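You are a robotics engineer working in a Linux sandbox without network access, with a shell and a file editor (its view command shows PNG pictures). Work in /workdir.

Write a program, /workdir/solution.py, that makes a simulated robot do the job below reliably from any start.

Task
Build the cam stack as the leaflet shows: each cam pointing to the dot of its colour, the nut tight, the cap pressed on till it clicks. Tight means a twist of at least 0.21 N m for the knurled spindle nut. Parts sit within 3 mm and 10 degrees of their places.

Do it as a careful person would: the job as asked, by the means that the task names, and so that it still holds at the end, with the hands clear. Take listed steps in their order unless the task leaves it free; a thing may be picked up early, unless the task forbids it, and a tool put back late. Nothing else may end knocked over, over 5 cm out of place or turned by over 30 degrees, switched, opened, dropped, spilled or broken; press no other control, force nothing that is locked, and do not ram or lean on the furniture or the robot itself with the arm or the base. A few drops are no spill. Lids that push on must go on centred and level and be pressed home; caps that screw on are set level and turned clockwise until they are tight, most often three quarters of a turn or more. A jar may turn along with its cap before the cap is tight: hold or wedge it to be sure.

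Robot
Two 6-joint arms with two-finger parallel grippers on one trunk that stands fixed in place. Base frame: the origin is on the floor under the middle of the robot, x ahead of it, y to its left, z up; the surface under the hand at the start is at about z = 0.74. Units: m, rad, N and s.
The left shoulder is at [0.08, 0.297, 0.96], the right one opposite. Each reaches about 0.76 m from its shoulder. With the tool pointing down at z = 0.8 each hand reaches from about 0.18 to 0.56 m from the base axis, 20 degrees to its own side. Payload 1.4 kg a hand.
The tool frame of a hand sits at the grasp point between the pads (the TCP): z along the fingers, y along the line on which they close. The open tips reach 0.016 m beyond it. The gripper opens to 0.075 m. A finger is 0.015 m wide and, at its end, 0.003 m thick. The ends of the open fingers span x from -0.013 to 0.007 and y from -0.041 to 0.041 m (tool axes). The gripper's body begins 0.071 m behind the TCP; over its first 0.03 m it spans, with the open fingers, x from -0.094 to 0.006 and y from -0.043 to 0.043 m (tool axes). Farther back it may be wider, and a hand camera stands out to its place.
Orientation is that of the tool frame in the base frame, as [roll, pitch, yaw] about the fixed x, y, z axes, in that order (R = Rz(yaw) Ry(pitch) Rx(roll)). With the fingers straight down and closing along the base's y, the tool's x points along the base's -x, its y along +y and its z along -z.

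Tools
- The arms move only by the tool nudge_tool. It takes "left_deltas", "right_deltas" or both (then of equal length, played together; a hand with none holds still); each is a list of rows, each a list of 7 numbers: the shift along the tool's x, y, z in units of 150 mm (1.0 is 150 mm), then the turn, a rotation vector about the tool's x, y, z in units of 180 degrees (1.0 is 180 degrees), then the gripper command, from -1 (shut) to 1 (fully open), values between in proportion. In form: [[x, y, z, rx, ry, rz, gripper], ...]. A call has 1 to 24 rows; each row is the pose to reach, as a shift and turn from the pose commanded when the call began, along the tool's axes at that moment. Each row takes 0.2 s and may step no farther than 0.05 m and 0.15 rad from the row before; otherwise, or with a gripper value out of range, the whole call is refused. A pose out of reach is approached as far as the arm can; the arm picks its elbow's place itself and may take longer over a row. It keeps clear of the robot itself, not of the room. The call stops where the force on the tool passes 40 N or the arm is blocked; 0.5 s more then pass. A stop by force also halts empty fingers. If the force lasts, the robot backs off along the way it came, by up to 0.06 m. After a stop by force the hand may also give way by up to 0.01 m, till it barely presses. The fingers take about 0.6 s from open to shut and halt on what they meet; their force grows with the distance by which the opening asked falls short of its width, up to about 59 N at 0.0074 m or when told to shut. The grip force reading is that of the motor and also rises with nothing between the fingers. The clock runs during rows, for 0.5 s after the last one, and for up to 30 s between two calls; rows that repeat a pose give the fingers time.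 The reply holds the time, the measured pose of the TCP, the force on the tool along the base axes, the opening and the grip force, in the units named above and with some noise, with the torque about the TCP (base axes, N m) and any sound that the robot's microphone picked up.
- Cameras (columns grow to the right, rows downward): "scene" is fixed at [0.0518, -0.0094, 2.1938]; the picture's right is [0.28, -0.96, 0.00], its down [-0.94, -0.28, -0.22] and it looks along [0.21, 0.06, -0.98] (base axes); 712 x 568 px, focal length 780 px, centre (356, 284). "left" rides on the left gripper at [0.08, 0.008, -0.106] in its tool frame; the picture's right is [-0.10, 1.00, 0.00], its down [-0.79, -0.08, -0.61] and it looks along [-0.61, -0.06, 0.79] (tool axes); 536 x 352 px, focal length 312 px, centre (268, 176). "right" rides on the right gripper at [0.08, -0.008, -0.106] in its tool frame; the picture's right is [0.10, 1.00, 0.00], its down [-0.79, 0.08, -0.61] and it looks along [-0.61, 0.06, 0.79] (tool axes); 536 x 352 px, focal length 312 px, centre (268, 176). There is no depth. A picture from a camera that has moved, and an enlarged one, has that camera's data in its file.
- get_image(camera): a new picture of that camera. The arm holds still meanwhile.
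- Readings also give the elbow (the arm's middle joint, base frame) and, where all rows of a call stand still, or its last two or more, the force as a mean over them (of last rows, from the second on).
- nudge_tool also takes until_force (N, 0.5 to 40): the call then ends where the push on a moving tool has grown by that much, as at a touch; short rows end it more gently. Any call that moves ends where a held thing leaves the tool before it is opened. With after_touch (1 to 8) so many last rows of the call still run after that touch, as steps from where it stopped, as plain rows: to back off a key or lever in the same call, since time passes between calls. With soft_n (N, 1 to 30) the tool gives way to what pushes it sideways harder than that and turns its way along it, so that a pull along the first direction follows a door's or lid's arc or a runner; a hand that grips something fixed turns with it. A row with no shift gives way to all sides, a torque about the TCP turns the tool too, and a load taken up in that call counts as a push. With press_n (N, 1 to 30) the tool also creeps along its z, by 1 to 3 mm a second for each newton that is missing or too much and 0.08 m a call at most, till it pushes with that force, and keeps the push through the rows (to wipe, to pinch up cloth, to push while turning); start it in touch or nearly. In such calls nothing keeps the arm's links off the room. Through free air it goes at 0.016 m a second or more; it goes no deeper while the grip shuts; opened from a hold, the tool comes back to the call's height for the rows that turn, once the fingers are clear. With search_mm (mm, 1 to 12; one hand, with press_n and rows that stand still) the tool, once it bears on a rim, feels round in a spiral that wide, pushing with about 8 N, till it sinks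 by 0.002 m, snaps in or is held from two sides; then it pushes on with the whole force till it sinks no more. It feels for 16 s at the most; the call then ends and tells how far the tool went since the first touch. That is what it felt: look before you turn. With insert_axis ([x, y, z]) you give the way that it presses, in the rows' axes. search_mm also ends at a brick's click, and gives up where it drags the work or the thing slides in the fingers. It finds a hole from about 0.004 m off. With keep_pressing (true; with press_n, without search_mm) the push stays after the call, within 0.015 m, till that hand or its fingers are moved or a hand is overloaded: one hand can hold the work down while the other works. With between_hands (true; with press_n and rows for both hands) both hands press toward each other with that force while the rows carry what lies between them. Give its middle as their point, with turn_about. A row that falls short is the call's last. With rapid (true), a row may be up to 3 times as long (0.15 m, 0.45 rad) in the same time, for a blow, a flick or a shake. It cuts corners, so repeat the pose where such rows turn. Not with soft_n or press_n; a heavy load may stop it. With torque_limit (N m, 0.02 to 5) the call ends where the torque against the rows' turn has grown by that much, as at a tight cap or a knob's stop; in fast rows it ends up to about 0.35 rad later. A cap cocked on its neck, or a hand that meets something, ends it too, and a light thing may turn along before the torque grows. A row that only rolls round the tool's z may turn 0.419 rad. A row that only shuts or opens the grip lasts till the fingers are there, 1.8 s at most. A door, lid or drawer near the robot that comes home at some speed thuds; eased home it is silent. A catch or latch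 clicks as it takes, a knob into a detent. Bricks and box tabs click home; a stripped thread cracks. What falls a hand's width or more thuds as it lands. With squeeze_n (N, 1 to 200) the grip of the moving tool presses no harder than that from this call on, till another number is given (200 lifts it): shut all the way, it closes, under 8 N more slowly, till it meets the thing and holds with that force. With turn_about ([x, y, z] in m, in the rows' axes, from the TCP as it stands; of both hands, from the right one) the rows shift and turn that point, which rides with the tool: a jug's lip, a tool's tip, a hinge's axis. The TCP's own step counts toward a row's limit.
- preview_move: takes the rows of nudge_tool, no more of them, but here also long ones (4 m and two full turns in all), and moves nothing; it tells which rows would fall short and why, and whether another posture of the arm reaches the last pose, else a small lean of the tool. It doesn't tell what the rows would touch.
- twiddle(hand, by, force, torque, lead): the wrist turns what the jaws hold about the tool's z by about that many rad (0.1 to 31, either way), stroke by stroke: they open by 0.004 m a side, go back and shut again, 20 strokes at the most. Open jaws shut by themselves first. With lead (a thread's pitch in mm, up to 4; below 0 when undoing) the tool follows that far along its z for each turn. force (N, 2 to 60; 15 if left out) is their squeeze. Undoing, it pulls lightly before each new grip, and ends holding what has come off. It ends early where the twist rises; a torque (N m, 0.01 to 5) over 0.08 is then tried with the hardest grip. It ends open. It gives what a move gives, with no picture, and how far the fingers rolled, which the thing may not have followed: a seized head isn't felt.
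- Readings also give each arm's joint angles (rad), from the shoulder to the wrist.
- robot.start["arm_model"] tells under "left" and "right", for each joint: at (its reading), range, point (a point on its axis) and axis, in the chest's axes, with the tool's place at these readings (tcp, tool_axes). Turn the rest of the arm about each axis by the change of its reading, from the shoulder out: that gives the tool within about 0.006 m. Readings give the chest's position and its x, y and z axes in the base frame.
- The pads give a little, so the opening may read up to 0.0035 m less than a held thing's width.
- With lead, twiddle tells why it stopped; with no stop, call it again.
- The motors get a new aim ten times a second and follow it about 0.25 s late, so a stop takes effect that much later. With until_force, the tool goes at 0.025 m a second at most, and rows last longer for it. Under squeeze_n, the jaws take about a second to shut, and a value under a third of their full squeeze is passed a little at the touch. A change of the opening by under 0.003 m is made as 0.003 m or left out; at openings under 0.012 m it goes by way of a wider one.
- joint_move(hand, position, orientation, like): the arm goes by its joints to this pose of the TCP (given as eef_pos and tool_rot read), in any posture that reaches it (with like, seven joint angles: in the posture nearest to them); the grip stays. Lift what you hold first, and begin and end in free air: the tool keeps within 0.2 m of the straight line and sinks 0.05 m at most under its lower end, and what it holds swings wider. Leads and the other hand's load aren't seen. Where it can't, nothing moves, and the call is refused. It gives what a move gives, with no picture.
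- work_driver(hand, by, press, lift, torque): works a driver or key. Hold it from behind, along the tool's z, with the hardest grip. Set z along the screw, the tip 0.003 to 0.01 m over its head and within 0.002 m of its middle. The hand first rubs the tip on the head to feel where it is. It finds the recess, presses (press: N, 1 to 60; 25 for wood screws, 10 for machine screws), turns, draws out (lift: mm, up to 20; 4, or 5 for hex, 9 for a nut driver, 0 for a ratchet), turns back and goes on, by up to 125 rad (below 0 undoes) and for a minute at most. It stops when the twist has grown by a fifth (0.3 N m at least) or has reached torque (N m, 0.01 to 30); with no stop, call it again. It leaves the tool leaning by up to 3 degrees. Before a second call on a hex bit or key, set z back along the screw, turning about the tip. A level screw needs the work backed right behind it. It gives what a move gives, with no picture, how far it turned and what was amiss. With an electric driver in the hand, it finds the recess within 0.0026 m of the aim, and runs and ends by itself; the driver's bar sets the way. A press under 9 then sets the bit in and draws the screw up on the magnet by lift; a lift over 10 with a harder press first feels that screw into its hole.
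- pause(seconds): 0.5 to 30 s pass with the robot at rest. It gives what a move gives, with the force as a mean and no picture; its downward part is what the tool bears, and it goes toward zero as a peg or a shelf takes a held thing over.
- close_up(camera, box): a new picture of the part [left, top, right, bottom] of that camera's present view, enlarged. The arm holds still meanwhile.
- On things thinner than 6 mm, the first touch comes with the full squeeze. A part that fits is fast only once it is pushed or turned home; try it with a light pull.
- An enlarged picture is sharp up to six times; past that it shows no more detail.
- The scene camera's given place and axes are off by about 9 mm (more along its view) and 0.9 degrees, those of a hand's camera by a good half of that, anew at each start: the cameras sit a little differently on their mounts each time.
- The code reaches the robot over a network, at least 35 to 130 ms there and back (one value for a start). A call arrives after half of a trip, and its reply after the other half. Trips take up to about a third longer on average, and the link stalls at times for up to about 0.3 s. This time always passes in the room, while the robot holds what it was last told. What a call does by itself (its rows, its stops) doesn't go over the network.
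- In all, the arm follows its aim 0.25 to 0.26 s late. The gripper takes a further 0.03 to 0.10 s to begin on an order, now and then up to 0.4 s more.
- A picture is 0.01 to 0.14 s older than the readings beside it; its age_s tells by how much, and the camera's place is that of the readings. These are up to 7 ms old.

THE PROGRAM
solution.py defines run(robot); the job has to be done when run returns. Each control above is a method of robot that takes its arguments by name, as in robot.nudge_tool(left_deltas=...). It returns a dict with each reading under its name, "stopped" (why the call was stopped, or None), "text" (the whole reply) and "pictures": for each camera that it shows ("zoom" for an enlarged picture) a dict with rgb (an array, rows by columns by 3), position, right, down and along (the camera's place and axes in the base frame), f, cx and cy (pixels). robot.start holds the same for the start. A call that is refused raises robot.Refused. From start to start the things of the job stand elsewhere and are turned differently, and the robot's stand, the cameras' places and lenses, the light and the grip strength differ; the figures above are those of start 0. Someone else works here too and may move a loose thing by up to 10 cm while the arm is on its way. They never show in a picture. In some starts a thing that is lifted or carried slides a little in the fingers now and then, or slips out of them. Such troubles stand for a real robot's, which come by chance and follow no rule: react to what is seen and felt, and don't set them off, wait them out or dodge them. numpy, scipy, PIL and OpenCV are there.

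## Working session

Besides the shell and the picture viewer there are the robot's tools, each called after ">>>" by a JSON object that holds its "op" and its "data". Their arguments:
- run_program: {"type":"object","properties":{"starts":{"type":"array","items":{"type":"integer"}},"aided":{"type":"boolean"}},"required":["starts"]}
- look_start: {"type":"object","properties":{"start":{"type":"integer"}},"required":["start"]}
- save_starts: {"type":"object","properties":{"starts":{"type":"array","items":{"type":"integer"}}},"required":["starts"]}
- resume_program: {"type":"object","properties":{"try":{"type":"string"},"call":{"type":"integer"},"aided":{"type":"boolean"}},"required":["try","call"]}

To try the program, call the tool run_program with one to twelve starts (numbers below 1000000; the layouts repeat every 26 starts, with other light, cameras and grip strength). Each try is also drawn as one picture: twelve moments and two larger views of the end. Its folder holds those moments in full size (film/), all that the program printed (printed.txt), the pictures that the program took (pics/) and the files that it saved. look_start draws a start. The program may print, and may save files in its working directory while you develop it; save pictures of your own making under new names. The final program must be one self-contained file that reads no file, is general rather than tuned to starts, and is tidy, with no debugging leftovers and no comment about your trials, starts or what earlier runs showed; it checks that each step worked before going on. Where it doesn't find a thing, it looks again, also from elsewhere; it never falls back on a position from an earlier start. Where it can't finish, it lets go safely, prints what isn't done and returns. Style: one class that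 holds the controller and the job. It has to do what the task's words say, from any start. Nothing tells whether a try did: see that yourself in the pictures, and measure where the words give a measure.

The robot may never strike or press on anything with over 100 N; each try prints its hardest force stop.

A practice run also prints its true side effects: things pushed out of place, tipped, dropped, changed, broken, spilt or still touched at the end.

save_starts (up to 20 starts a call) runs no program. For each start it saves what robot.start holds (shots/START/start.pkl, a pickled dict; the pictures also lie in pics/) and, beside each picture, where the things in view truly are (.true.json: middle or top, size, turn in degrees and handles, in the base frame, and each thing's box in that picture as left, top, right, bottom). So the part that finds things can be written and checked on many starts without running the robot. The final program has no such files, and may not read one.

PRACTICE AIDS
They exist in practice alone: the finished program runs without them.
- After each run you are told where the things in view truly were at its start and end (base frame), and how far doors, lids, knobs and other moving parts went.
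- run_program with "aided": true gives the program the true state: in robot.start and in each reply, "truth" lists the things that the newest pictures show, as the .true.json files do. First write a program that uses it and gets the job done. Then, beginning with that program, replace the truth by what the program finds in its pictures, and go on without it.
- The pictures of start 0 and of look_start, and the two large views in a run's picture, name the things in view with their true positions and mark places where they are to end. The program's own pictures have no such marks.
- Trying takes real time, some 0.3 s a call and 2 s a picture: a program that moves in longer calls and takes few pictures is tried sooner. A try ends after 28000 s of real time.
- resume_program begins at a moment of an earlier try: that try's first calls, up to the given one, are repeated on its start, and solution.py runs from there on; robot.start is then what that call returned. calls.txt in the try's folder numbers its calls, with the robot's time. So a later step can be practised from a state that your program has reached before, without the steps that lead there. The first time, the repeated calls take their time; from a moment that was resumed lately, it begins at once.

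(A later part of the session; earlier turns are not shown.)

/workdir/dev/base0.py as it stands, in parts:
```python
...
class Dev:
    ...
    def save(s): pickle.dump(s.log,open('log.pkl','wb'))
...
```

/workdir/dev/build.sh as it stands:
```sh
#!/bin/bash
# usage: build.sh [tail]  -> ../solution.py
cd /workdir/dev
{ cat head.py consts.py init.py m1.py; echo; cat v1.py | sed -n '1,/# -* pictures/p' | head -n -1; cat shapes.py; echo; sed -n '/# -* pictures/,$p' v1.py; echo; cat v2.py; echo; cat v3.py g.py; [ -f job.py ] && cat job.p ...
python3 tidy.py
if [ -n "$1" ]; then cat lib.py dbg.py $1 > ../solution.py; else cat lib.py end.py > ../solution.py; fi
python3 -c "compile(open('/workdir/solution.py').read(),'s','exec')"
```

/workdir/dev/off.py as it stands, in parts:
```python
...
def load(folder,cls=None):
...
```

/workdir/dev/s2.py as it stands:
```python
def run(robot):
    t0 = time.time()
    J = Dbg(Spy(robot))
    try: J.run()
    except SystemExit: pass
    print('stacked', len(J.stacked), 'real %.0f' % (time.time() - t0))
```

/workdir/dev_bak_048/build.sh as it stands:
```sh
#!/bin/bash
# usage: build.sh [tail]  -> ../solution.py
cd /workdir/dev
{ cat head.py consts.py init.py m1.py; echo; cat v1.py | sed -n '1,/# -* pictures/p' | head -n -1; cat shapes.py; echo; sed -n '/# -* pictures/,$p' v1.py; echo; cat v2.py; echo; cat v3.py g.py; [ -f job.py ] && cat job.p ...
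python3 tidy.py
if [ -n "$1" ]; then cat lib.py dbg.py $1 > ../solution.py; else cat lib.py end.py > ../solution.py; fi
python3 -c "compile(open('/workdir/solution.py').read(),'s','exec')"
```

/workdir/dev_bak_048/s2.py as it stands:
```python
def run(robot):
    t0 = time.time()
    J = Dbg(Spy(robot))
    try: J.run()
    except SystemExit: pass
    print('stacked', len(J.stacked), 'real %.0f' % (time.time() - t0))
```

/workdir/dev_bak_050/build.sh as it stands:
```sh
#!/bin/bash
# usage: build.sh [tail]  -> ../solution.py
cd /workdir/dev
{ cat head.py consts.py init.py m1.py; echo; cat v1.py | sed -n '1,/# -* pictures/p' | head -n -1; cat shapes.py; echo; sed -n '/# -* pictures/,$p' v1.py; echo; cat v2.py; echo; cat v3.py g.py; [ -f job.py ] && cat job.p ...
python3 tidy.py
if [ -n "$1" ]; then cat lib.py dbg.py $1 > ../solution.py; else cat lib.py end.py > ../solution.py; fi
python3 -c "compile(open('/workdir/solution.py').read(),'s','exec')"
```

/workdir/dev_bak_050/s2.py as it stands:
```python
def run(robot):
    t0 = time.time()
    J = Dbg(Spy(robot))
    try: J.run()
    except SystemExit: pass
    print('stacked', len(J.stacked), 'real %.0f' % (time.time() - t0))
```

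>>> {"op": "run_program", "data": {"starts": [188,189,190,191,194,196,198,200,202,204,205,212]}}

```text
start 188: the program ran to its end; ended at 1111 s after 628 calls; force stops 0; side effects: none; picture: runs/051_start188/film.png
truly, at the start (base frame, m): spindle stand middle [0.522, -0.103, 0.826], turned 68.0 degrees; red cam middle [0.553, 0.272, 0.762], turned 72.0 degrees; brass spacer ring middle [0.457, -0.216, 0.762], turned -137.0 degrees; white cam middle [0.486, 0.198, 0.762], turned 138.0 degrees; brass spacer ring middle [0.374, -0.286, 0.744], turned -106.0 degrees; green cam middle [0.414, 0.179, 0.762], turned -120.0 degrees; brass spacer ring middle [0.402, -0.469, 0.744], turned 73.0 degrees; yellow cam middle [0.561, 0.182, 0.762], turned 21.0 degrees; brass spacer ring middle [0.627, -0.244, 0.744], turned 94.0 degrees; blue cam middle [0.551, 0.356, 0.762], turned 47.0 degrees; brass spacer ring middle [0.427, -0.421, 0.762], turned -36.0 degrees; orange cam middle [0.373, 0.313, 0.744], turned 59.0 degrees; bronze bearing sleeve middle [0.452, -0.367, 0.765], turned 9.0 degrees; knurled spindle nut middle [0.55, -0.351, 0.765], turned -90.0 degrees; black spindle cap middle [0.518, -0.434, 0.769], turned -146.0 degrees; black parts board middle [0.505, 0.263, 0.749], turned -87.0 degrees
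truly, at the end (base frame, m): spindle stand middle [0.36, 0.018, 0.826], turned 61.0 degrees; red cam middle [0.366, 0.018, 0.768], turned 0.0 degrees; white cam middle [0.357, 0.024, 0.786], turned 121.0 degrees; green cam middle [0.357, 0.012, 0.804], turned -120.0 degrees; yellow cam middle [0.363, 0.024, 0.822], turned 60.0 degrees; blue cam middle [0.363, 0.012, 0.84], turned -61.0 degrees; orange cam middle [0.353, 0.018, 0.858], turned 178.0 degrees; bronze bearing sleeve middle [0.36, 0.018, 0.885], turned 146.0 degrees; knurled spindle nut middle [0.36, 0.018, 0.87], turned -45.0 degrees; black spindle cap middle [0.36, 0.018, 0.907], turned -76.0 degrees; black parts board middle [0.51, -0.32, 0.749], turned -90.0 degrees; black parts board middle [0.505, 0.263, 0.749], turned -87.0 degrees
The cam stack is built.

start 189: the program ran to its end; ended at 1186 s after 652 calls; force stops 0; side effects: none; picture: runs/051_start189/film.png
truly, at the start (base frame, m): spindle stand middle [0.553, 0.081, 0.826], turned 25.0 degrees; red cam middle [0.556, 0.312, 0.762], turned 71.0 degrees; brass spacer ring middle [0.503, -0.161, 0.762], turned -70.0 degrees; white cam middle [0.374, 0.361, 0.744], turned 79.0 degrees; brass spacer ring middle [0.545, -0.184, 0.762], turned -180.0 degrees; green cam middle [0.452, 0.28, 0.762], turned -175.0 degrees; brass spacer ring middle [0.523, -0.406, 0.744], turned 35.0 degrees; yellow cam middle [0.563, 0.223, 0.762], turned 20.0 degrees; brass spacer ring middle [0.622, -0.076, 0.744], turned 104.0 degrees; blue cam middle [0.557, 0.433, 0.762], turned 114.0 degrees; brass spacer ring middle [0.506, -0.329, 0.762], turned -76.0 degrees; orange cam middle [0.461, 0.215, 0.762], turned 106.0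 degrees; bronze bearing sleeve middle [0.386, -0.306, 0.747], turned 160.0 degrees; knurled spindle nut middle [0.55, -0.251, 0.765], turned -90.0 degrees; black spindle cap middle [0.449, -0.376, 0.751], turned -124.0 degrees; black parts board middle [0.508, 0.305, 0.749], turned -88.0 degrees
truly, at the end (base frame, m): spindle stand middle [0.377, 0.005, 0.826], turned 22.0 degrees; red cam middle [0.382, 0.001, 0.768], turned -37.0 degrees; green cam middle [0.37, 0.002, 0.804], turned -158.0 degrees; yellow cam middle [0.383, 0.007, 0.822], turned 21.0 degrees; blue cam middle [0.375, -0.002, 0.84], turned -101.0 degrees; orange cam middle [0.372, 0.009, 0.858], turned 137.0 degrees; bronze bearing sleeve middle [0.377, 0.005, 0.885], turned -143.0 degrees; knurled spindle nut middle [0.377, 0.005, 0.87], turned -118.0 degrees; black spindle cap middle [0.377, 0.005, 0.907], turned -34.0 degrees; black parts board middle [0.508, 0.305, 0.749], turned -88.0 degrees; black parts board middle [0.51, -0.22, 0.749], turned -90.0 degrees
The cam stack is built.

start 190: the program ran to its end; ended at 1172 s after 640 calls; force stops 0; side effects: none; picture: runs/051_start190/film.png
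truly, at the start (base frame, m): spindle stand middle [0.588, -0.061, 0.826], turned 49.0 degrees; red cam middle [0.554, 0.279, 0.762], turned 72.0 degrees; brass spacer ring middle [0.468, -0.198, 0.744], turned 155.0 degrees; white cam middle [0.392, 0.385, 0.754], turned -112.0 degrees; brass spacer ring middle [0.371, -0.31, 0.744], turned -68.0 degrees; green cam middle [0.391, 0.224, 0.754], turned -153.0 degrees; brass spacer ring middle [0.471, -0.507, 0.744], turned 69.0 degrees; yellow cam middle [0.561, 0.19, 0.762], turned 21.0 degrees; brass spacer ring middle [0.564, -0.197, 0.752], turned -1.0 degrees; blue cam middle [0.523, 0.417, 0.752], turned 27.0 degrees; brass spacer ring middle [0.409, -0.387, 0.744], turned 105.0 degrees; orange cam middle [0.486, 0.141, 0.762], turned 20.0 degrees; bronze bearing sleeve middle [0.518, -0.43, 0.765], turned 100.0 degrees; knurled spindle nut middle [0.564, -0.375, 0.765], turned -90.0 degrees; black spindle cap middle [0.458, -0.45, 0.769], turned 27.0 degrees; black parts board middle [0.506, 0.271, 0.749], turned -88.0 degrees
truly, at the end (base frame, m): spindle stand middle [0.376, 0.001, 0.826], turned 48.0 degrees; red cam middle [0.382, -0.001, 0.768], turned -12.0 degrees; white cam middle [0.373, 0.007, 0.786], turned 108.0 degrees; green cam middle [0.371, -0.004, 0.804], turned -132.0 degrees; yellow cam middle [0.38, 0.005, 0.822], turned 47.0 degrees; blue cam middle [0.378, -0.006, 0.84], turned -74.0 degrees; orange cam middle [0.369, 0.002, 0.858], turned 163.0 degrees; bronze bearing sleeve middle [0.376, 0.001, 0.885], turned -177.0 degrees; knurled spindle nut middle [0.376, 0.001, 0.87], turned -76.0 degrees; black spindle cap middle [0.376, 0.001, 0.907], turned 92.0 degrees; black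 parts board middle [0.524, -0.343, 0.749], turned -90.0 degrees; black parts board middle [0.506, 0.271, 0.749], turned -88.0 degrees
The cam stack is built.

start 191: the program ran to its end; ended at 1191 s after 662 calls; force stops 0; side effects: none; picture: runs/051_start191/film.png
truly, at the start (base frame, m): spindle stand middle [0.431, -0.058, 0.826], turned -92.0 degrees; red cam middle [0.46, 0.212, 0.762], turned -52.0 degrees; brass spacer ring middle [0.385, -0.258, 0.762], turned -170.0 degrees; white cam middle [0.283, 0.05, 0.744], turned -79.0 degrees; brass spacer ring middle [0.321, -0.359, 0.762], turned -50.0 degrees; green cam middle [0.27, 0.299, 0.744], turned 166.0 degrees; brass spacer ring middle [0.241, -0.345, 0.752], turned 107.0 degrees; yellow cam middle [0.462, 0.116, 0.762], turned 19.0 degrees; brass spacer ring middle [0.557, -0.267, 0.744], turned -100.0 degrees; blue cam middle [0.461, 0.32, 0.762], turned 140.0 degrees; brass spacer ring middle [0.293, -0.511, 0.744], turned -1.0 degrees; orange cam middle [0.346, 0.171, 0.762], turned 143.0 degrees; bronze bearing sleeve middle [0.275, -0.416, 0.765], turned 114.0 degrees; knurled spindle nut middle [0.396, -0.355, 0.765], turned -85.0 degrees; black spindle cap middle [0.362, -0.433, 0.769], turned 14.0 degrees; black parts board middle [0.354, -0.328, 0.749], turned -85.0 degrees
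truly, at the end (base frame, m): spindle stand middle [0.361, -0.001, 0.826], turned -102.0 degrees; red cam middle [0.354, -0.003, 0.768], turned -162.0 degrees; brass spacer ring middle [0.36, -0.001, 0.777], turned -121.0 degrees; white cam middle [0.365, -0.005, 0.786], turned -42.0 degrees; brass spacer ring middle [0.361, -0.001, 0.813], turned 11.0 degrees; green cam middle [0.362, 0.006, 0.804], turned 78.0 degrees; brass spacer ring middle [0.361, -0.001, 0.831], turned -45.0 degrees; yellow cam middle [0.359, -0.007, 0.822], turned -102.0 degrees; brass spacer ring middle [0.36, -0.001, 0.795], turned -35.0 degrees; blue cam middle [0.356, 0.004, 0.84], turned 136.0 degrees; brass spacer ring middle [0.361, -0.001, 0.849], turned -15.0 degrees; orange cam middle [0.367, 0.001, 0.858], turned 14.0 degrees; bronze bearing sleeve middle [0.361, -0.001, 0.885], turned 167.0 degrees; knurled spindle nut middle [0.361, -0.001, 0.87], turned -57.0 degrees; black spindle cap middle [0.361, -0.001, 0.907], turned 79.0 degrees; black parts board middle [0.354, -0.328, 0.749], turned -85.0 degrees
Setback: the fingers missed the nut.
The cam stack is built.

start 194: the program ran to its end; ended at 1136 s after 637 calls; force stops 0; side effects: none; picture: runs/051_start194/film.png
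truly, at the start (base frame, m): spindle stand middle [0.503, -0.018, 0.826], turned 15.0 degrees; red cam middle [0.558, 0.306, 0.762], turned 69.0 degrees; brass spacer ring middle [0.494, -0.186, 0.762], turned -44.0 degrees; white cam middle [0.373, 0.18, 0.744], turned -19.0 degrees; brass spacer ring middle [0.436, -0.456, 0.744], turned 111.0 degrees; green cam middle [0.482, 0.275, 0.762], turned 59.0 degrees; brass spacer ring middle [0.424, -0.395, 0.762], turned -150.0 degrees; yellow cam middle [0.562, 0.216, 0.762], turned 19.0 degrees; brass spacer ring middle [0.569, -0.161, 0.762], turned 25.0 degrees; blue cam middle [0.556, 0.438, 0.758], turned 121.0 degrees; brass spacer ring middle [0.488, -0.431, 0.744], turned -133.0 degrees; orange cam middle [0.378, 0.353, 0.744], turned -63.0 degrees; bronze bearing sleeve middle [0.531, -0.453, 0.747], turned -31.0 degrees; knurled spindle nut middle [0.536, -0.283, 0.765], turned -83.0 degrees; black spindle cap middle [0.482, -0.321, 0.769], turned 7.0 degrees; black parts board middle [0.493, -0.257, 0.749], turned -83.0 degrees
truly, at the end (base frame, m): spindle stand middle [0.394, 0.013, 0.826], turned 10.0 degrees; white cam middle [0.396, 0.02, 0.786], turned 71.0 degrees; green cam middle [0.387, 0.012, 0.804], turned -170.0 degrees; yellow cam middle [0.4, 0.015, 0.822], turned 10.0 degrees; blue cam middle [0.391, 0.007, 0.84], turned -112.0 degrees; orange cam middle [0.39, 0.019, 0.858], turned 126.0 degrees; bronze bearing sleeve middle [0.394, 0.014, 0.885], turned 79.0 degrees; knurled spindle nut middle [0.394, 0.013, 0.87], turned -152.0 degrees; black spindle cap middle [0.394, 0.013, 0.907], turned 55.0 degrees; black parts board middle [0.493, -0.257, 0.749], turned -83.0 degrees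; black parts board middle [0.51, 0.3, 0.749], turned -90.0 degrees
The cam stack is built.

start 196: the program ran to its end; ended at 1303 s after 694 calls; force stops 0; side effects: none; picture: runs/051_start196/film.png
truly, at the start (base frame, m): spindle stand middle [0.548, 0.104, 0.826], turned -163.0 degrees; red cam middle [0.515, 0.361, 0.762], turned 67.0 degrees; brass spacer ring middle [0.508, -0.026, 0.762], turned 161.0 degrees; white cam middle [0.348, 0.443, 0.744], turned 37.0 degrees; brass spacer ring middle [0.4, -0.085, 0.752], turned -126.0 degrees; green cam middle [0.373, 0.33, 0.762], turned 111.0 degrees; brass spacer ring middle [0.518, -0.123, 0.762], turned 146.0 degrees; yellow cam middle [0.514, 0.271, 0.762], turned 16.0 degrees; brass spacer ring middle [0.574, -0.055, 0.762], turned 13.0 degrees; blue cam middle [0.516, 0.429, 0.762], turned 10.0 degrees; brass spacer ring middle [0.337, -0.235, 0.752], turned 123.0 degrees; orange cam middle [0.42, 0.246, 0.762], turned 139.0 degrees; bronze bearing sleeve middle [0.426, -0.36, 0.747], turned 104.0 degrees; knurled spindle nut middle [0.511, -0.2, 0.765], turned -116.0 degrees; black spindle cap middle [0.447, -0.223, 0.769], turned -105.0 degrees; black parts board middle [0.466, 0.358, 0.749], turned -93.0 degrees
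truly, at the end (base frame, m): spindle stand middle [0.361, 0.029, 0.826], turned -173.0 degrees; red cam middle [0.357, 0.034, 0.768], turned 127.0 degrees; white cam middle [0.358, 0.023, 0.786], turned -113.0 degrees; green cam middle [0.368, 0.03, 0.804], turned 7.0 degrees; yellow cam middle [0.355, 0.028, 0.822], turned -175.0 degrees; blue cam middle [0.364, 0.035, 0.84], turned 63.0 degrees; orange cam middle [0.364, 0.023, 0.858], turned -59.0 degrees; bronze bearing sleeve middle [0.361, 0.029, 0.885], turned -152.0 degrees; knurled spindle nut middle [0.361, 0.029, 0.87], turned -105.0 degrees; black spindle cap middle [0.361, 0.029, 0.907], turned -54.0 degrees; black parts board middle [0.466, 0.358, 0.749], turned -93.0 degrees; duster middle [0.621, -0.434, 0.757], its own corners [[0.685, -0.504, 0.741], [0.721, -0.427, 0.749], [0.53, -0.389, 0.741], [0.559, -0.526, 0.741]], 27% lying open; black parts board middle [0.488, -0.155, 0.749], turned -115.0 degrees
The cam stack is built.

start 198: the program ran to its end; ended at 1115 s after 623 calls; force stops 0; side effects: none; picture: runs/051_start198/film.png
truly, at the start (base frame, m): spindle stand middle [0.447, 0.05, 0.826], turned 133.0 degrees; red cam middle [0.508, 0.356, 0.762], turned 70.0 degrees; brass spacer ring middle [0.424, -0.105, 0.762], turned 10.0 degrees; white cam middle [0.323, 0.228, 0.744], turned -110.0 degrees; brass spacer ring middle [0.376, -0.194, 0.762], turned -32.0 degrees; green cam middle [0.373, 0.415, 0.762], turned -2.0 degrees; brass spacer ring middle [0.465, -0.316, 0.762], turned -90.0 degrees; yellow cam middle [0.512, 0.266, 0.762], turned 19.0 degrees; brass spacer ring middle [0.52, -0.058, 0.744], turned -53.0 degrees; blue cam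 middle [0.511, 0.441, 0.762], turned 44.0 degrees; brass spacer ring middle [0.418, -0.216, 0.762], turned 154.0 degrees; orange cam middle [0.386, 0.311, 0.762], turned -174.0 degrees; bronze bearing sleeve middle [0.323, -0.267, 0.747], turned -24.0 degrees; knurled spindle nut middle [0.503, -0.252, 0.765], turned -95.0 degrees; black spindle cap middle [0.484, -0.371, 0.751], turned 146.0 degrees; black parts board middle [0.465, -0.218, 0.749], turned -95.0 degrees
truly, at the end (base frame, m): spindle stand middle [0.356, 0.019, 0.826], turned 128.0 degrees; red cam middle [0.358, 0.025, 0.768], turned 68.0 degrees; brass spacer ring middle [0.356, 0.019, 0.777], turned 51.0 degrees; white cam middle [0.349, 0.018, 0.786], turned -171.0 degrees; brass spacer ring middle [0.356, 0.019, 0.813], turned 40.0 degrees; green cam middle [0.359, 0.014, 0.804], turned -55.0 degrees; brass spacer ring middle [0.356, 0.019, 0.849], turned -3.0 degrees; yellow cam middle [0.352, 0.024, 0.822], turned 127.0 degrees; brass spacer ring middle [0.356, 0.019, 0.795], turned -44.0 degrees; blue cam middle [0.362, 0.02, 0.84], turned 5.0 degrees; brass spacer ring middle [0.356, 0.019, 0.831], turned 161.0 degrees; orange cam middle [0.353, 0.013, 0.858], turned -117.0 degrees; bronze bearing sleeve middle [0.356, 0.019, 0.885], turned 18.0 degrees; knurled spindle nut middle [0.356, 0.019, 0.87], turned -158.0 degrees; black spindle cap middle [0.356, 0.019, 0.907], turned -102.0 degrees; black parts board middle [0.46, 0.35, 0.749], turned -90.0 degrees
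The cam stack is built.

start 200: the program ran to its end; ended at 1270 s after 736 calls; force stops 0; side effects: none; picture: runs/051_start200/film.png
truly, at the start (base frame, m): spindle stand middle [0.547, -0.017, 0.826], turned 84.0 degrees; red cam middle [0.603, 0.319, 0.762], turned 73.0 degrees; brass spacer ring middle [0.484, -0.141, 0.762], turned -84.0 degrees; white cam middle [0.469, 0.183, 0.762], turned 53.0 degrees; brass spacer ring middle [0.481, -0.412, 0.752], turned -153.0 degrees; green cam middle [0.454, 0.433, 0.762], turned -173.0 degrees; brass spacer ring middle [0.557, -0.316, 0.762], turned -89.0 degrees; yellow cam middle [0.612, 0.229, 0.762], turned 22.0 degrees; brass spacer ring middle [0.54, -0.156, 0.762], turned -177.0 degrees; blue cam middle [0.601, 0.403, 0.762], turned 47.0 degrees; brass spacer ring middle [0.429, -0.285, 0.744], turned -152.0 degrees; orange cam middle [0.522, 0.274, 0.762], turned 37.0 degrees; bronze bearing sleeve middle [0.45, -0.231, 0.765], turned 144.0 degrees; knurled spindle nut middle [0.597, -0.281, 0.765], turned -81.0 degrees; black spindle cap middle [0.415, -0.369, 0.751], turned 112.0 degrees; black parts board middle [0.555, 0.31, 0.749], turned -87.0 degrees
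truly, at the end (base frame, m): spindle stand middle [0.398, 0.022, 0.826], turned 85.0 degrees; white cam middle [0.393, 0.026, 0.786], turned 145.0 degrees; green cam middle [0.397, 0.016, 0.804], turned -94.0 degrees; yellow cam middle [0.399, 0.029, 0.822], turned 83.0 degrees; blue cam middle [0.403, 0.018, 0.84], turned -39.0 degrees; orange cam middle [0.392, 0.02, 0.858], turned -161.0 degrees; bronze bearing sleeve middle [0.398, 0.022, 0.885], turned 174.0 degrees; knurled spindle nut middle [0.398, 0.022, 0.87], turned -98.0 degrees; black spindle cap middle [0.398, 0.022, 0.907], turned -149.0 degrees; black parts board middle [0.555, 0.31, 0.749], turned -87.0 degrees
The cam stack is built.

start 202: the program ran to its end; ended at 1254 s after 695 calls; force stops 0; side effects: none; picture: runs/051_start202/film.png
truly, at the start (base frame, m): spindle stand middle [0.505, 0.071, 0.826], turned 131.0 degrees; red cam middle [0.558, 0.356, 0.762], turned 70.0 degrees; brass spacer ring middle [0.52, -0.16, 0.762], turned -116.0 degrees; white cam middle [0.386, 0.284, 0.744], turned 72.0 degrees; brass spacer ring middle [0.503, -0.268, 0.762], turned -14.0 degrees; green cam middle [0.414, 0.422, 0.762], turned 168.0 degrees; brass spacer ring middle [0.394, -0.26, 0.744], turned -92.0 degrees; yellow cam middle [0.562, 0.266, 0.762], turned 19.0 degrees; brass spacer ring middle [0.59, -0.064, 0.744], turned -75.0 degrees; blue cam middle [0.561, 0.44, 0.762], turned 44.0 degrees; brass spacer ring middle [0.435, -0.36, 0.752], turned -77.0 degrees; orange cam middle [0.457, 0.337, 0.762], turned 113.0 degrees; bronze bearing sleeve middle [0.549, -0.202, 0.765], turned -36.0 degrees; knurled spindle nut middle [0.55, -0.251, 0.765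], turned -90.0 degrees; black spindle cap middle [0.541, -0.385, 0.751], turned -86.0 degrees; black parts board middle [0.51, 0.35, 0.749], turned -90.0 degrees
truly, at the end (base frame, m): spindle stand middle [0.372, 0.015, 0.826], turned 140.0 degrees; red cam middle [0.373, 0.021, 0.768], turned 80.0 degrees; white cam middle [0.365, 0.012, 0.786], turned -160.0 degrees; green cam middle [0.377, 0.01, 0.804], turned -40.0 degrees; yellow cam middle [0.367, 0.019, 0.822], turned 140.0 degrees; blue cam middle [0.378, 0.017, 0.84], turned 17.0 degrees; orange cam middle [0.37, 0.008, 0.858], turned -105.0 degrees; bronze bearing sleeve middle [0.372, 0.015, 0.885], turned 22.0 degrees; knurled spindle nut middle [0.372, 0.015, 0.87], turned -67.0 degrees; black spindle cap middle [0.372, 0.015, 0.907], turned -24.0 degrees; black parts board middle [0.51, 0.35, 0.749], turned -90.0 degrees; black parts board middle [0.51, -0.22, 0.749], turned -90.0 degrees
The cam stack is built.

start 204: the program ran to its end; ended at 1204 s after 678 calls; force stops 0; side effects: none; picture: runs/051_start204/film.png
truly, at the start (base frame, m): spindle stand middle [0.533, -0.017, 0.826], turned 73.0 degrees; red cam middle [0.542, 0.356, 0.762], turned 170.0 degrees; brass spacer ring middle [0.463, -0.125, 0.752], turned -2.0 degrees; white cam middle [0.363, 0.374, 0.744], turned 34.0 degrees; brass spacer ring middle [0.382, -0.246, 0.744], turned -47.0 degrees; green cam middle [0.37, 0.262, 0.754], turned -164.0 degrees; brass spacer ring middle [0.514, -0.409, 0.752], turned 2.0 degrees; yellow cam middle [0.531, 0.21, 0.762], turned 139.0 degrees; brass spacer ring middle [0.59, -0.193, 0.762], turned 79.0 degrees; blue cam middle [0.552,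 0.419, 0.762], turned 39.0 degrees; brass spacer ring middle [0.527, -0.234, 0.762], turned -8.0 degrees; orange cam middle [0.504, 0.298, 0.762], turned 8.0 degrees; bronze bearing sleeve middle [0.565, -0.359, 0.765], turned -78.0 degrees; knurled spindle nut middle [0.55, -0.301, 0.765], turned -90.0 degrees; black spindle cap middle [0.418, -0.438, 0.755], turned -3.0 degrees; black parts board middle [0.494, 0.333, 0.749], turned -95.0 degrees
truly, at the end (base frame, m): spindle stand middle [0.352, -0.005, 0.826], turned 73.0 degrees; white cam middle [0.348, -0.001, 0.786], turned 133.0 degrees; green cam middle [0.351, -0.012, 0.804], turned -107.0 degrees; yellow cam middle [0.354, 0.001, 0.822], turned 71.0 degrees; blue cam middle [0.357, -0.01, 0.84], turned -51.0 degrees; orange cam middle [0.346, -0.006, 0.858], turned -172.0 degrees; bronze bearing sleeve middle [0.353, -0.005, 0.885], turned -65.0 degrees; knurled spindle nut middle [0.352, -0.005, 0.87], turned -81.0 degrees; black spindle cap middle [0.352, -0.005, 0.907], turned 31.0 degrees; black parts board middle [0.494, 0.333, 0.749], turned -95.0 degrees; black parts board middle [0.51, -0.27, 0.749], turned -90.0 degrees
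Setback: the right arm has no free way.
The cam stack is built.

start 205: the program ran to its end; ended at 1254 s after 695 calls; force stops 0; side effects: none; picture: runs/051_start205/film.png
truly, at the start (base frame, m): spindle stand middle [0.595, 0.041, 0.826], turned 79.0 degrees; red cam middle [0.55, 0.295, 0.762], turned 32.0 degrees; brass spacer ring middle [0.463, -0.066, 0.762], turned -10.0 degrees; white cam middle [0.427, 0.096, 0.744], turned 157.0 degrees; brass spacer ring middle [0.402, -0.247, 0.762], turned -104.0 degrees; green cam middle [0.465, 0.381, 0.762], turned 49.0 degrees; brass spacer ring middle [0.438, -0.197, 0.762], turned 178.0 degrees; yellow cam middle [0.56, 0.153, 0.762], turned -134.0 degrees; brass spacer ring middle [0.694, -0.082, 0.744], turned -14.0 degrees; blue cam middle [0.388, 0.379, 0.756], turned 144.0 degrees; brass spacer ring middle [0.494, -0.379, 0.744], turned 152.0 degrees; orange cam middle [0.423, 0.252, 0.762], turned 85.0 degrees; bronze bearing sleeve middle [0.453, -0.147, 0.765], turned 135.0 degrees; knurled spindle nut middle [0.538, -0.234, 0.765], turned -100.0 degrees; black spindle cap middle [0.499, -0.322, 0.769], turned -101.0 degrees; black parts board middle [0.507, 0.26, 0.749], turned -83.0 degrees
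truly, at the end (base frame, m): spindle stand middle [0.394, 0.028, 0.826], turned 72.0 degrees; white cam middle [0.39, 0.033, 0.786], turned 130.0 degrees; green cam middle [0.392, 0.022, 0.804], turned -108.0 degrees; yellow cam middle [0.396, 0.035, 0.822], turned 72.0 degrees; blue cam middle [0.398, 0.023, 0.84], turned -50.0 degrees; orange cam middle [0.387, 0.027, 0.858], turned -172.0 degrees; bronze bearing sleeve middle [0.394, 0.028, 0.885], turned 152.0 degrees; knurled spindle nut middle [0.394, 0.028, 0.87], turned 170.0 degrees; black spindle cap middle [0.394, 0.028, 0.907], turned -56.0 degrees; black parts board middle [0.507, 0.26, 0.749], turned -83.0 degrees; black parts board middle [0.504, -0.197, 0.749], turned -100.0 degrees
The cam stack is built.

start 212: the program ran to its end; ended at 1090 s after 626 calls; force stops 0; side effects: none; picture: runs/051_start212/film.png
truly, at the start (base frame, m): spindle stand middle [0.469, -0.002, 0.826], turned -152.0 degrees; red cam middle [0.458, 0.256, 0.762], turned 70.0 degrees; brass spacer ring middle [0.344, -0.222, 0.762], turned -86.0 degrees; white cam middle [0.333, 0.098, 0.744], turned -15.0 degrees; brass spacer ring middle [0.368, -0.472, 0.744], turned -3.0 degrees; green cam middle [0.274, 0.23, 0.744], turned 52.0 degrees; brass spacer ring middle [0.296, -0.42, 0.762], turned -149.0 degrees; yellow cam middle [0.462, 0.166, 0.762], turned 19.0 degrees; brass spacer ring middle [0.559, -0.211, 0.744], turned 135.0 degrees; blue cam middle [0.461, 0.34, 0.762], turned 44.0 degrees; brass spacer ring middle [0.454, -0.442, 0.762], turned -42.0 degrees; orange cam middle [0.287, 0.324, 0.753], turned 8.0 degrees; bronze bearing sleeve middle [0.323, -0.358, 0.765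], turned 20.0 degrees; knurled spindle nut middle [0.428, -0.347, 0.765], turned -90.0 degrees; black spindle cap middle [0.424, -0.498, 0.751], turned -59.0 degrees; black parts board middle [0.389, -0.316, 0.749], turned -90.0 degrees
truly, at the end (base frame, m): spindle stand middle [0.365, -0.017, 0.826], turned -165.0 degrees; red cam middle [0.36, -0.012, 0.768], turned 135.0 degrees; white cam middle [0.363, -0.023, 0.786], turned -105.0 degrees; green cam middle [0.371, -0.015, 0.804], turned 15.0 degrees; yellow cam middle [0.358, -0.018, 0.822], turned -166.0 degrees; blue cam middle [0.367, -0.01, 0.84], turned 72.0 degrees; orange cam middle [0.369, -0.022, 0.858], turned -50.0 degrees; bronze bearing sleeve middle [0.364, -0.017, 0.885], turned 34.0 degrees; knurled spindle nut middle [0.365, -0.017, 0.87], turned -79.0 degrees; black spindle cap middle [0.365, -0.017, 0.907], turned 7.0 degrees; black parts board middle [0.389, -0.316, 0.749], turned -90.0 degrees; black parts board middle [0.41, 0.25, 0.749], turned -90.0 degrees; duster middle [0.571, -0.584, 0.757], its own corners [[0.635, -0.654, 0.741], [0.671, -0.577, 0.749], [0.48, -0.539, 0.741], [0.509, -0.676, 0.741]], 27% lying open
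The cam stack is built.
```

```bash
cd /workdir/runs && cp /workdir/solution.py /workdir/dev/final_051.py; ls 051_start204 051_start204/film; python3 -c "
from PIL import Image
im=Image.open('051_start204/film.png'); print(im.size)"; cat 051_start204/printed.txt; tail -3 051_start204/calls.txt; ls 051_start204/pics | tail -6
```

```text
051_start204:
calls.txt
film
film.png
pics
printed.txt
solution.py

051_start204/film:
00_0s.png
01_41s.png
02_92s.png
03_134s.png
04_196s.png
05_276s.png
06_397s.png
07_551s.png
08_757s.png
09_886s.png
10_1036s.png
11_1204s.png
(1280, 1000)
Setback: the right arm has no free way.
The cam stack is built.
676 1198.8 s nudge_tool
677 1199.9 s nudge_tool
678 1204.4 s nudge_tool
710_zoom.json
710_zoom.png
716_zoom.json
716_zoom.png
718_zoom.json
718_zoom.png
```

View /workdir/runs/051_start204/film.png

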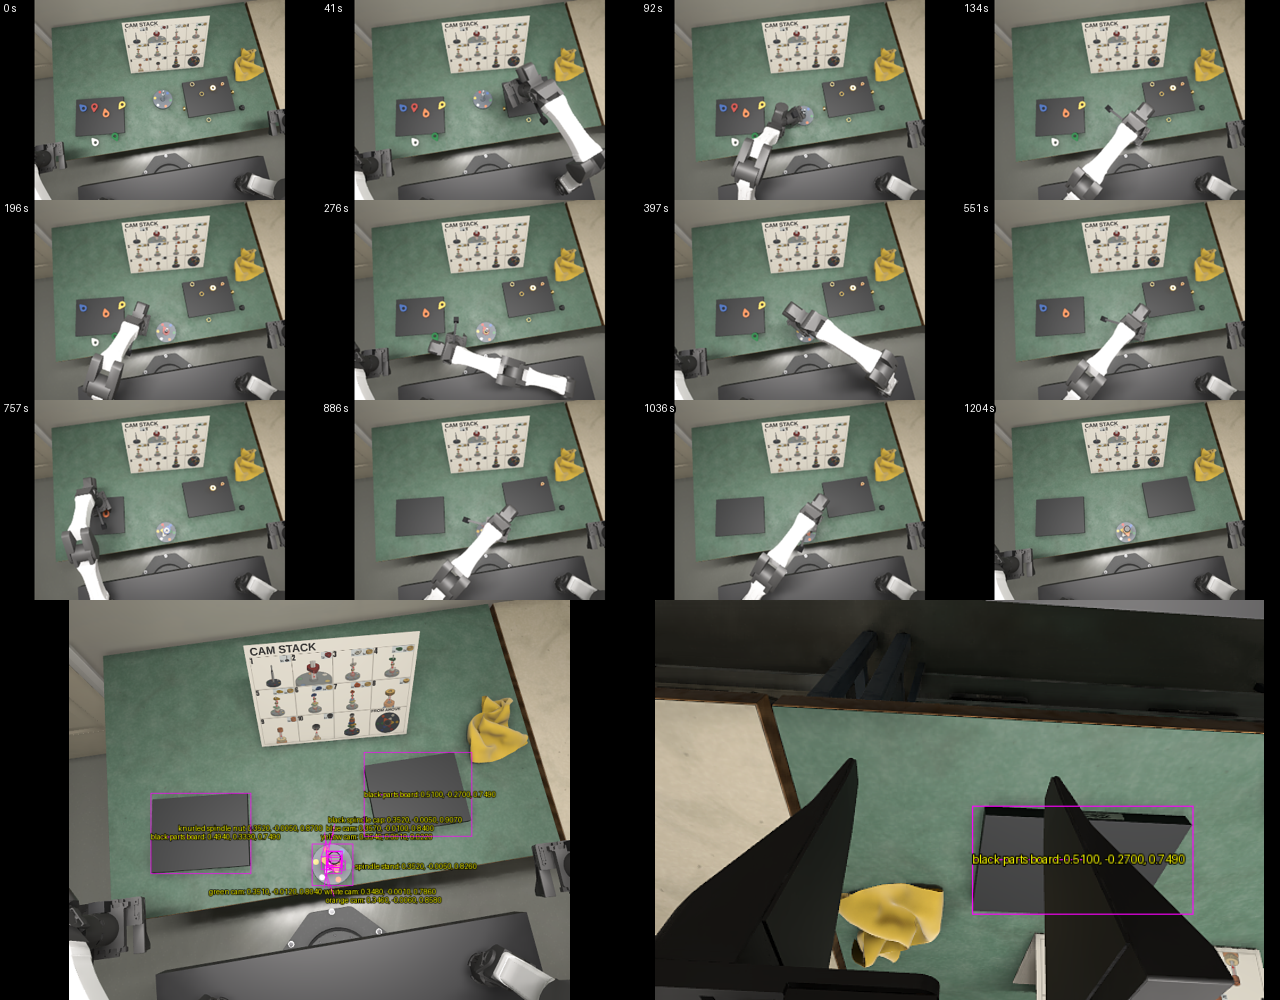

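```bash
cd /workdir/runs && cat > /tmp/pick.py <<'E'
import glob,json,os,numpy as np
from PIL import Image, ImageDraw
# final stand place / yaw from the end lists; draw the true directions of the dots for reference
ends={189:(0.377,0.005,22,'white'),194:(0.394,0.013,10,'red'),200:(0.398,0.022,85,'red'),204:(0.352,-0.005,73,'red'),205:(0.394,0.028,72,'red')}
ims=[]
for s,(x,y,yaw,name) in ends.items():
    fs=sorted(glob.glob('051_start%d/pics/*.json'%s),key=lambda f:int(os.path.basename(f).split('_')[0]))[3:]
    good=[]
    for i,f in enumerate(fs):
        j=json.load(open(f))
        if 'zoom' not in f: continue
        p=np.array([x,y,0.77])-j['position']; z=p@j['along']
        u,v=j['cx']+j['f']*(p@j['right'])/z, j['cy']+j['f']*(p@j['down'])/z
        if 0.24<z<0.42 and 100<u<436 and 100<v<300 and j['f']>350: good.append(f)
    k=[1 if name=='red' else 3]
    good=[g for g in good if int(os.path.basename(g).split('_')[0])>60]
    for f in (good[2 if name=='red' else 4],good[-1]):
        im=Image.open(f[:-5]+'.png').convert('RGB').resize((536,352)); ImageDraw.Draw(im).text((3,3),'%d %s'%(s,os.path.basename(f))); ims.append(im.crop((68,0,468,352)) if 0 else im)
W=Image.new('RGB',(536*4,352*3))
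for i,im in enumerate(ims): W.paste(im,(536*(i%4),352*(i//4)))
W.resize((1608,792)).save('/tmp/a.png')
E
python3 /tmp/pick.py
```

```text
Traceback (most recent call last):
  File "/tmp/pick.py", line 17, in <module>
    for f in (good[2 if name=='red' else 4],good[-1]):
              ~~~~^^^^^^^^^^^^^^^^^^^^^^^^^
IndexError: list index out of range
```

View /tmp/a.png

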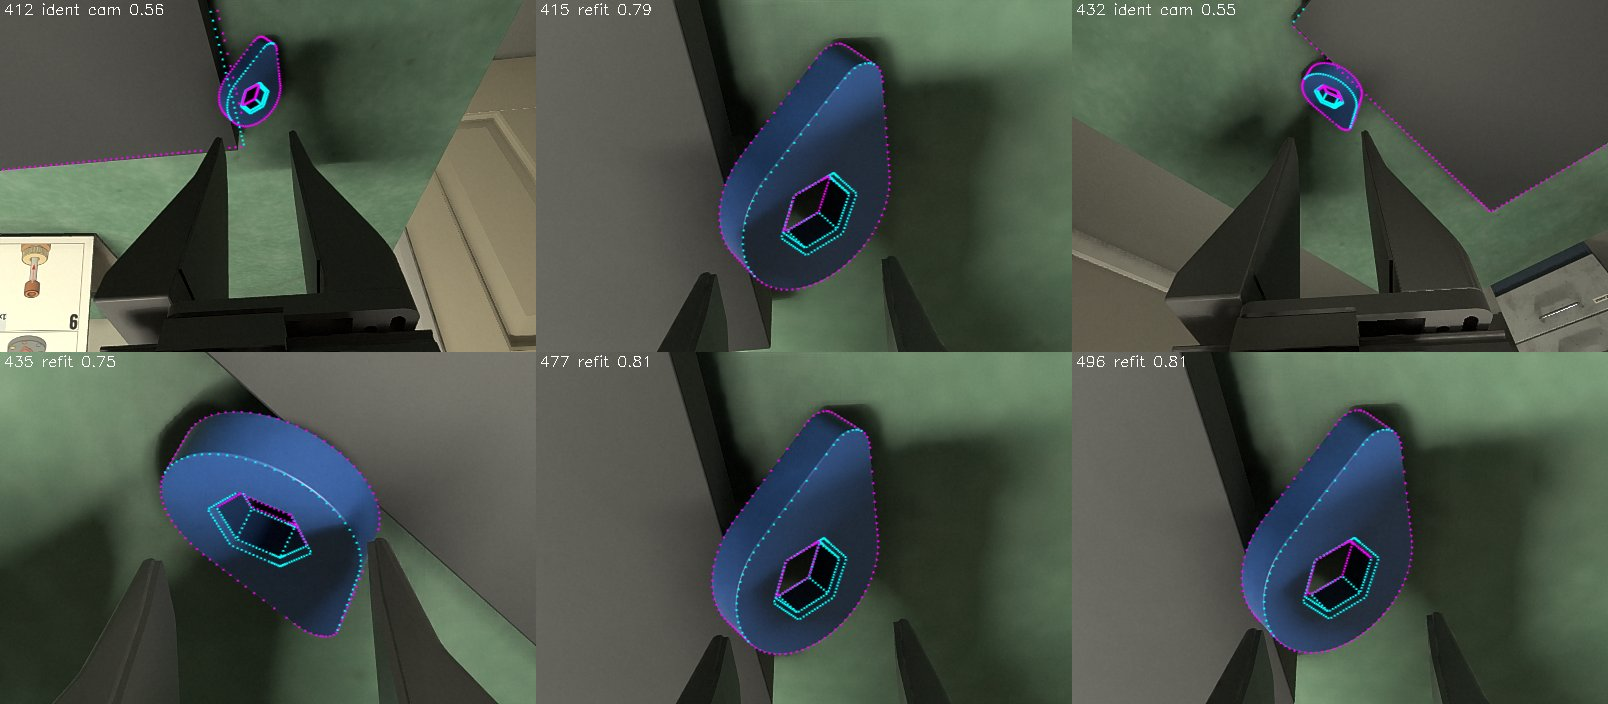

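```bash
cd /workdir/runs && rm /tmp/a.png; ls 051_start194/pics | grep json | sort -n | tr '\n' ' ' | cut -c1-900; cat > /tmp/pick.py <<'E'
import glob,json,os,numpy as np
from PIL import Image, ImageDraw
ends={189:(0.377,0.005,22,'white'),194:(0.394,0.013,10,'red'),200:(0.398,0.022,85,'red'),204:(0.352,-0.005,73,'red'),205:(0.394,0.028,72,'red')}
ims=[]
for s,(x,y,yaw,name) in ends.items():
    fs=sorted(glob.glob('051_start%d/pics/*.json'%s),key=lambda f:int(os.path.basename(f).split('_')[0]))[3:]
    good=[]
    for i,f in enumerate(fs):
        j=json.load(open(f))
        if 'zoom' not in f: continue
        p=np.array([x,y,0.77])-j['position']; z=p@j['along']
        u,v=j['cx']+j['f']*(p@j['right'])/z, j['cy']+j['f']*(p@j['down'])/z
        if 0.2<z<0.42 and 0<u<536 and 0<v<352 and j['f']>900: good.append(f)
    print(s,len(fs),[os.path.basename(g).split('_')[0] for g in good][:12])
    for f in good[(2 if name=='white' else 0):][:2]:
        im=Image.open(f[:-5]+'.png').convert('RGB'); im.thumbnail((400,300)); ImageDraw.Draw(im).text((3,3),'%d %s'%(s,os.path.basename(f))); ims.append(im)
W=Image.new('RGB',(400*4,300*3))
for i,im in enumerate(ims): W.paste(im,(400*(i%4),300*(i//4)))
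W.save('/tmp/a.png')
E
python3 /tmp/pick.py
```

```text
000_left.json 000_right.json 000_scene.json 002_left.json 005_left.json 007_left.json 009_left.json 012_left.json 014_left.json 016_left.json 019_left.json 021_left.json 022_zoom.json 025_zoom.json 027_zoom.json 031_right.json 033_right.json 036_right.json 038_right.json 040_right.json 043_right.json 045_right.json 047_right.json 050_right.json 051_zoom.json 053_zoom.json 056_zoom.json 060_zoom.json 063_left.json 073_zoom.json 075_left.json 079_zoom.json 091_left.json 094_left.json 096_left.json 099_left.json 102_zoom.json 112_zoom.json 116_zoom.json 123_zoom.json 132_zoom.json 133_zoom.json 137_right.json 140_zoom.json 148_zoom.json 150_zoom.json 157_zoom.json 168_zoom.json 169_zoom.json 173_left.json 176_zoom.json 182_zoom.json 185_zoom.json 190_zoom.json 201_zoom.json 202_zoom.json 206_right.json 209_zoom.json 215_zoom.json 218_zoom.json 222_zoom.json 232_zoom.json 233_zoom.json 236_l
189 147 ['111', '146', '179', '243', '281']
194 145 ['133', '169', '202', '233', '267', '337']
200 150 ['111', '151', '189', '229', '259', '314', '369', '400', '432']
204 152 ['113', '168', '240', '273', '302', '333', '368', '399', '433', '486']
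205 156 ['140', '174', '240', '270', '304', '369']
```

View /tmp/a.png

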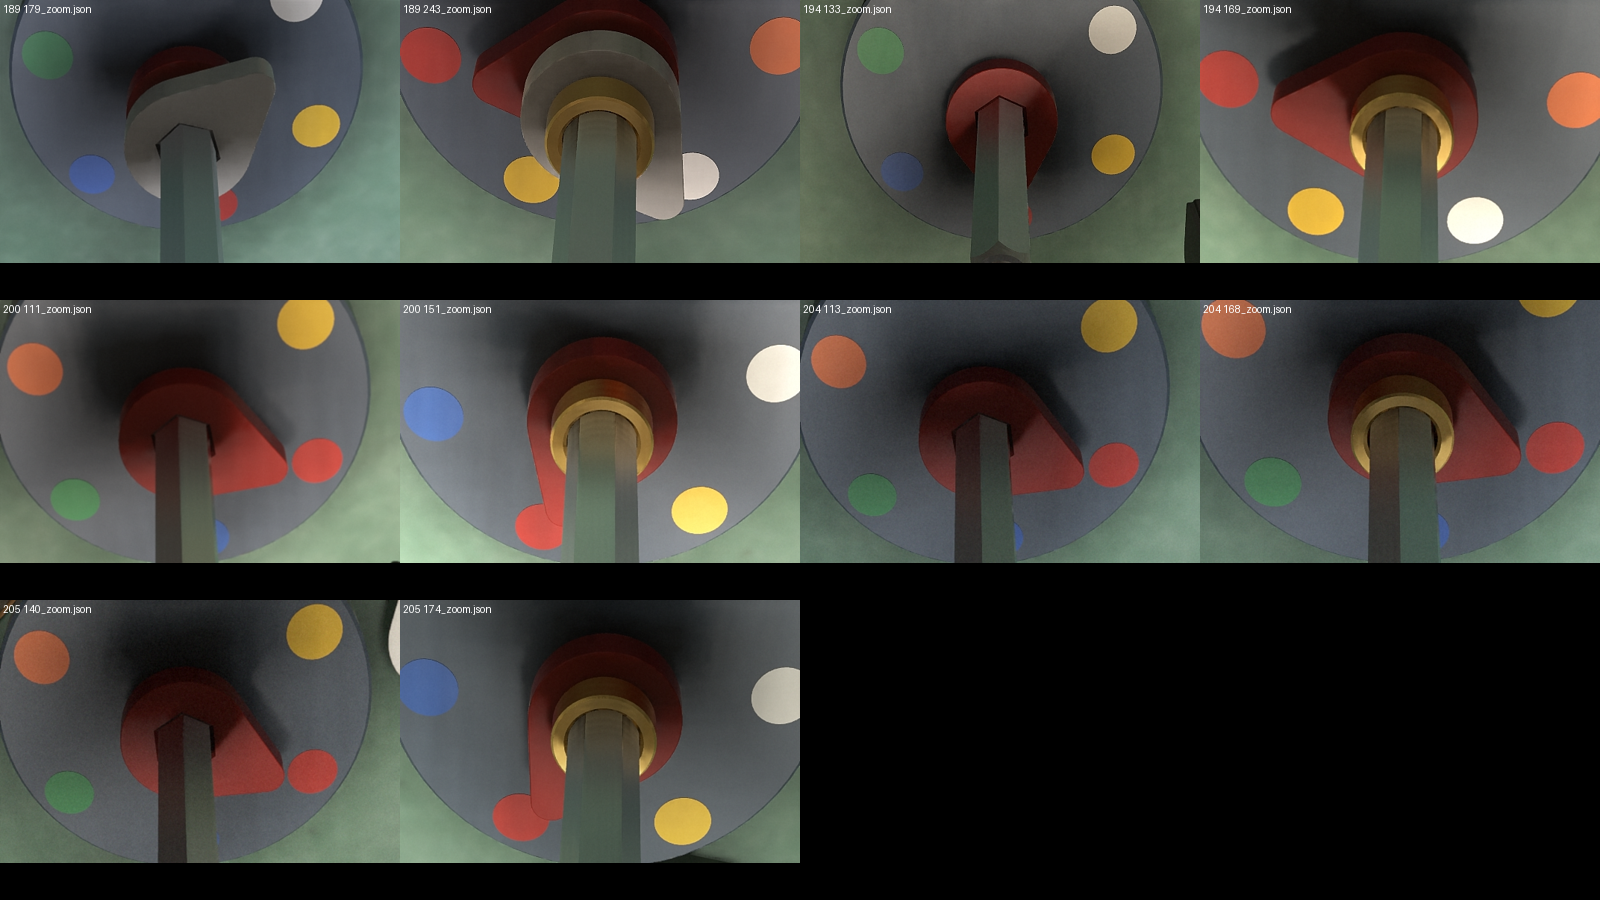

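```bash
cd /workdir/dev && ./build.sh s2.py && echo ok
```

```text
ok
```

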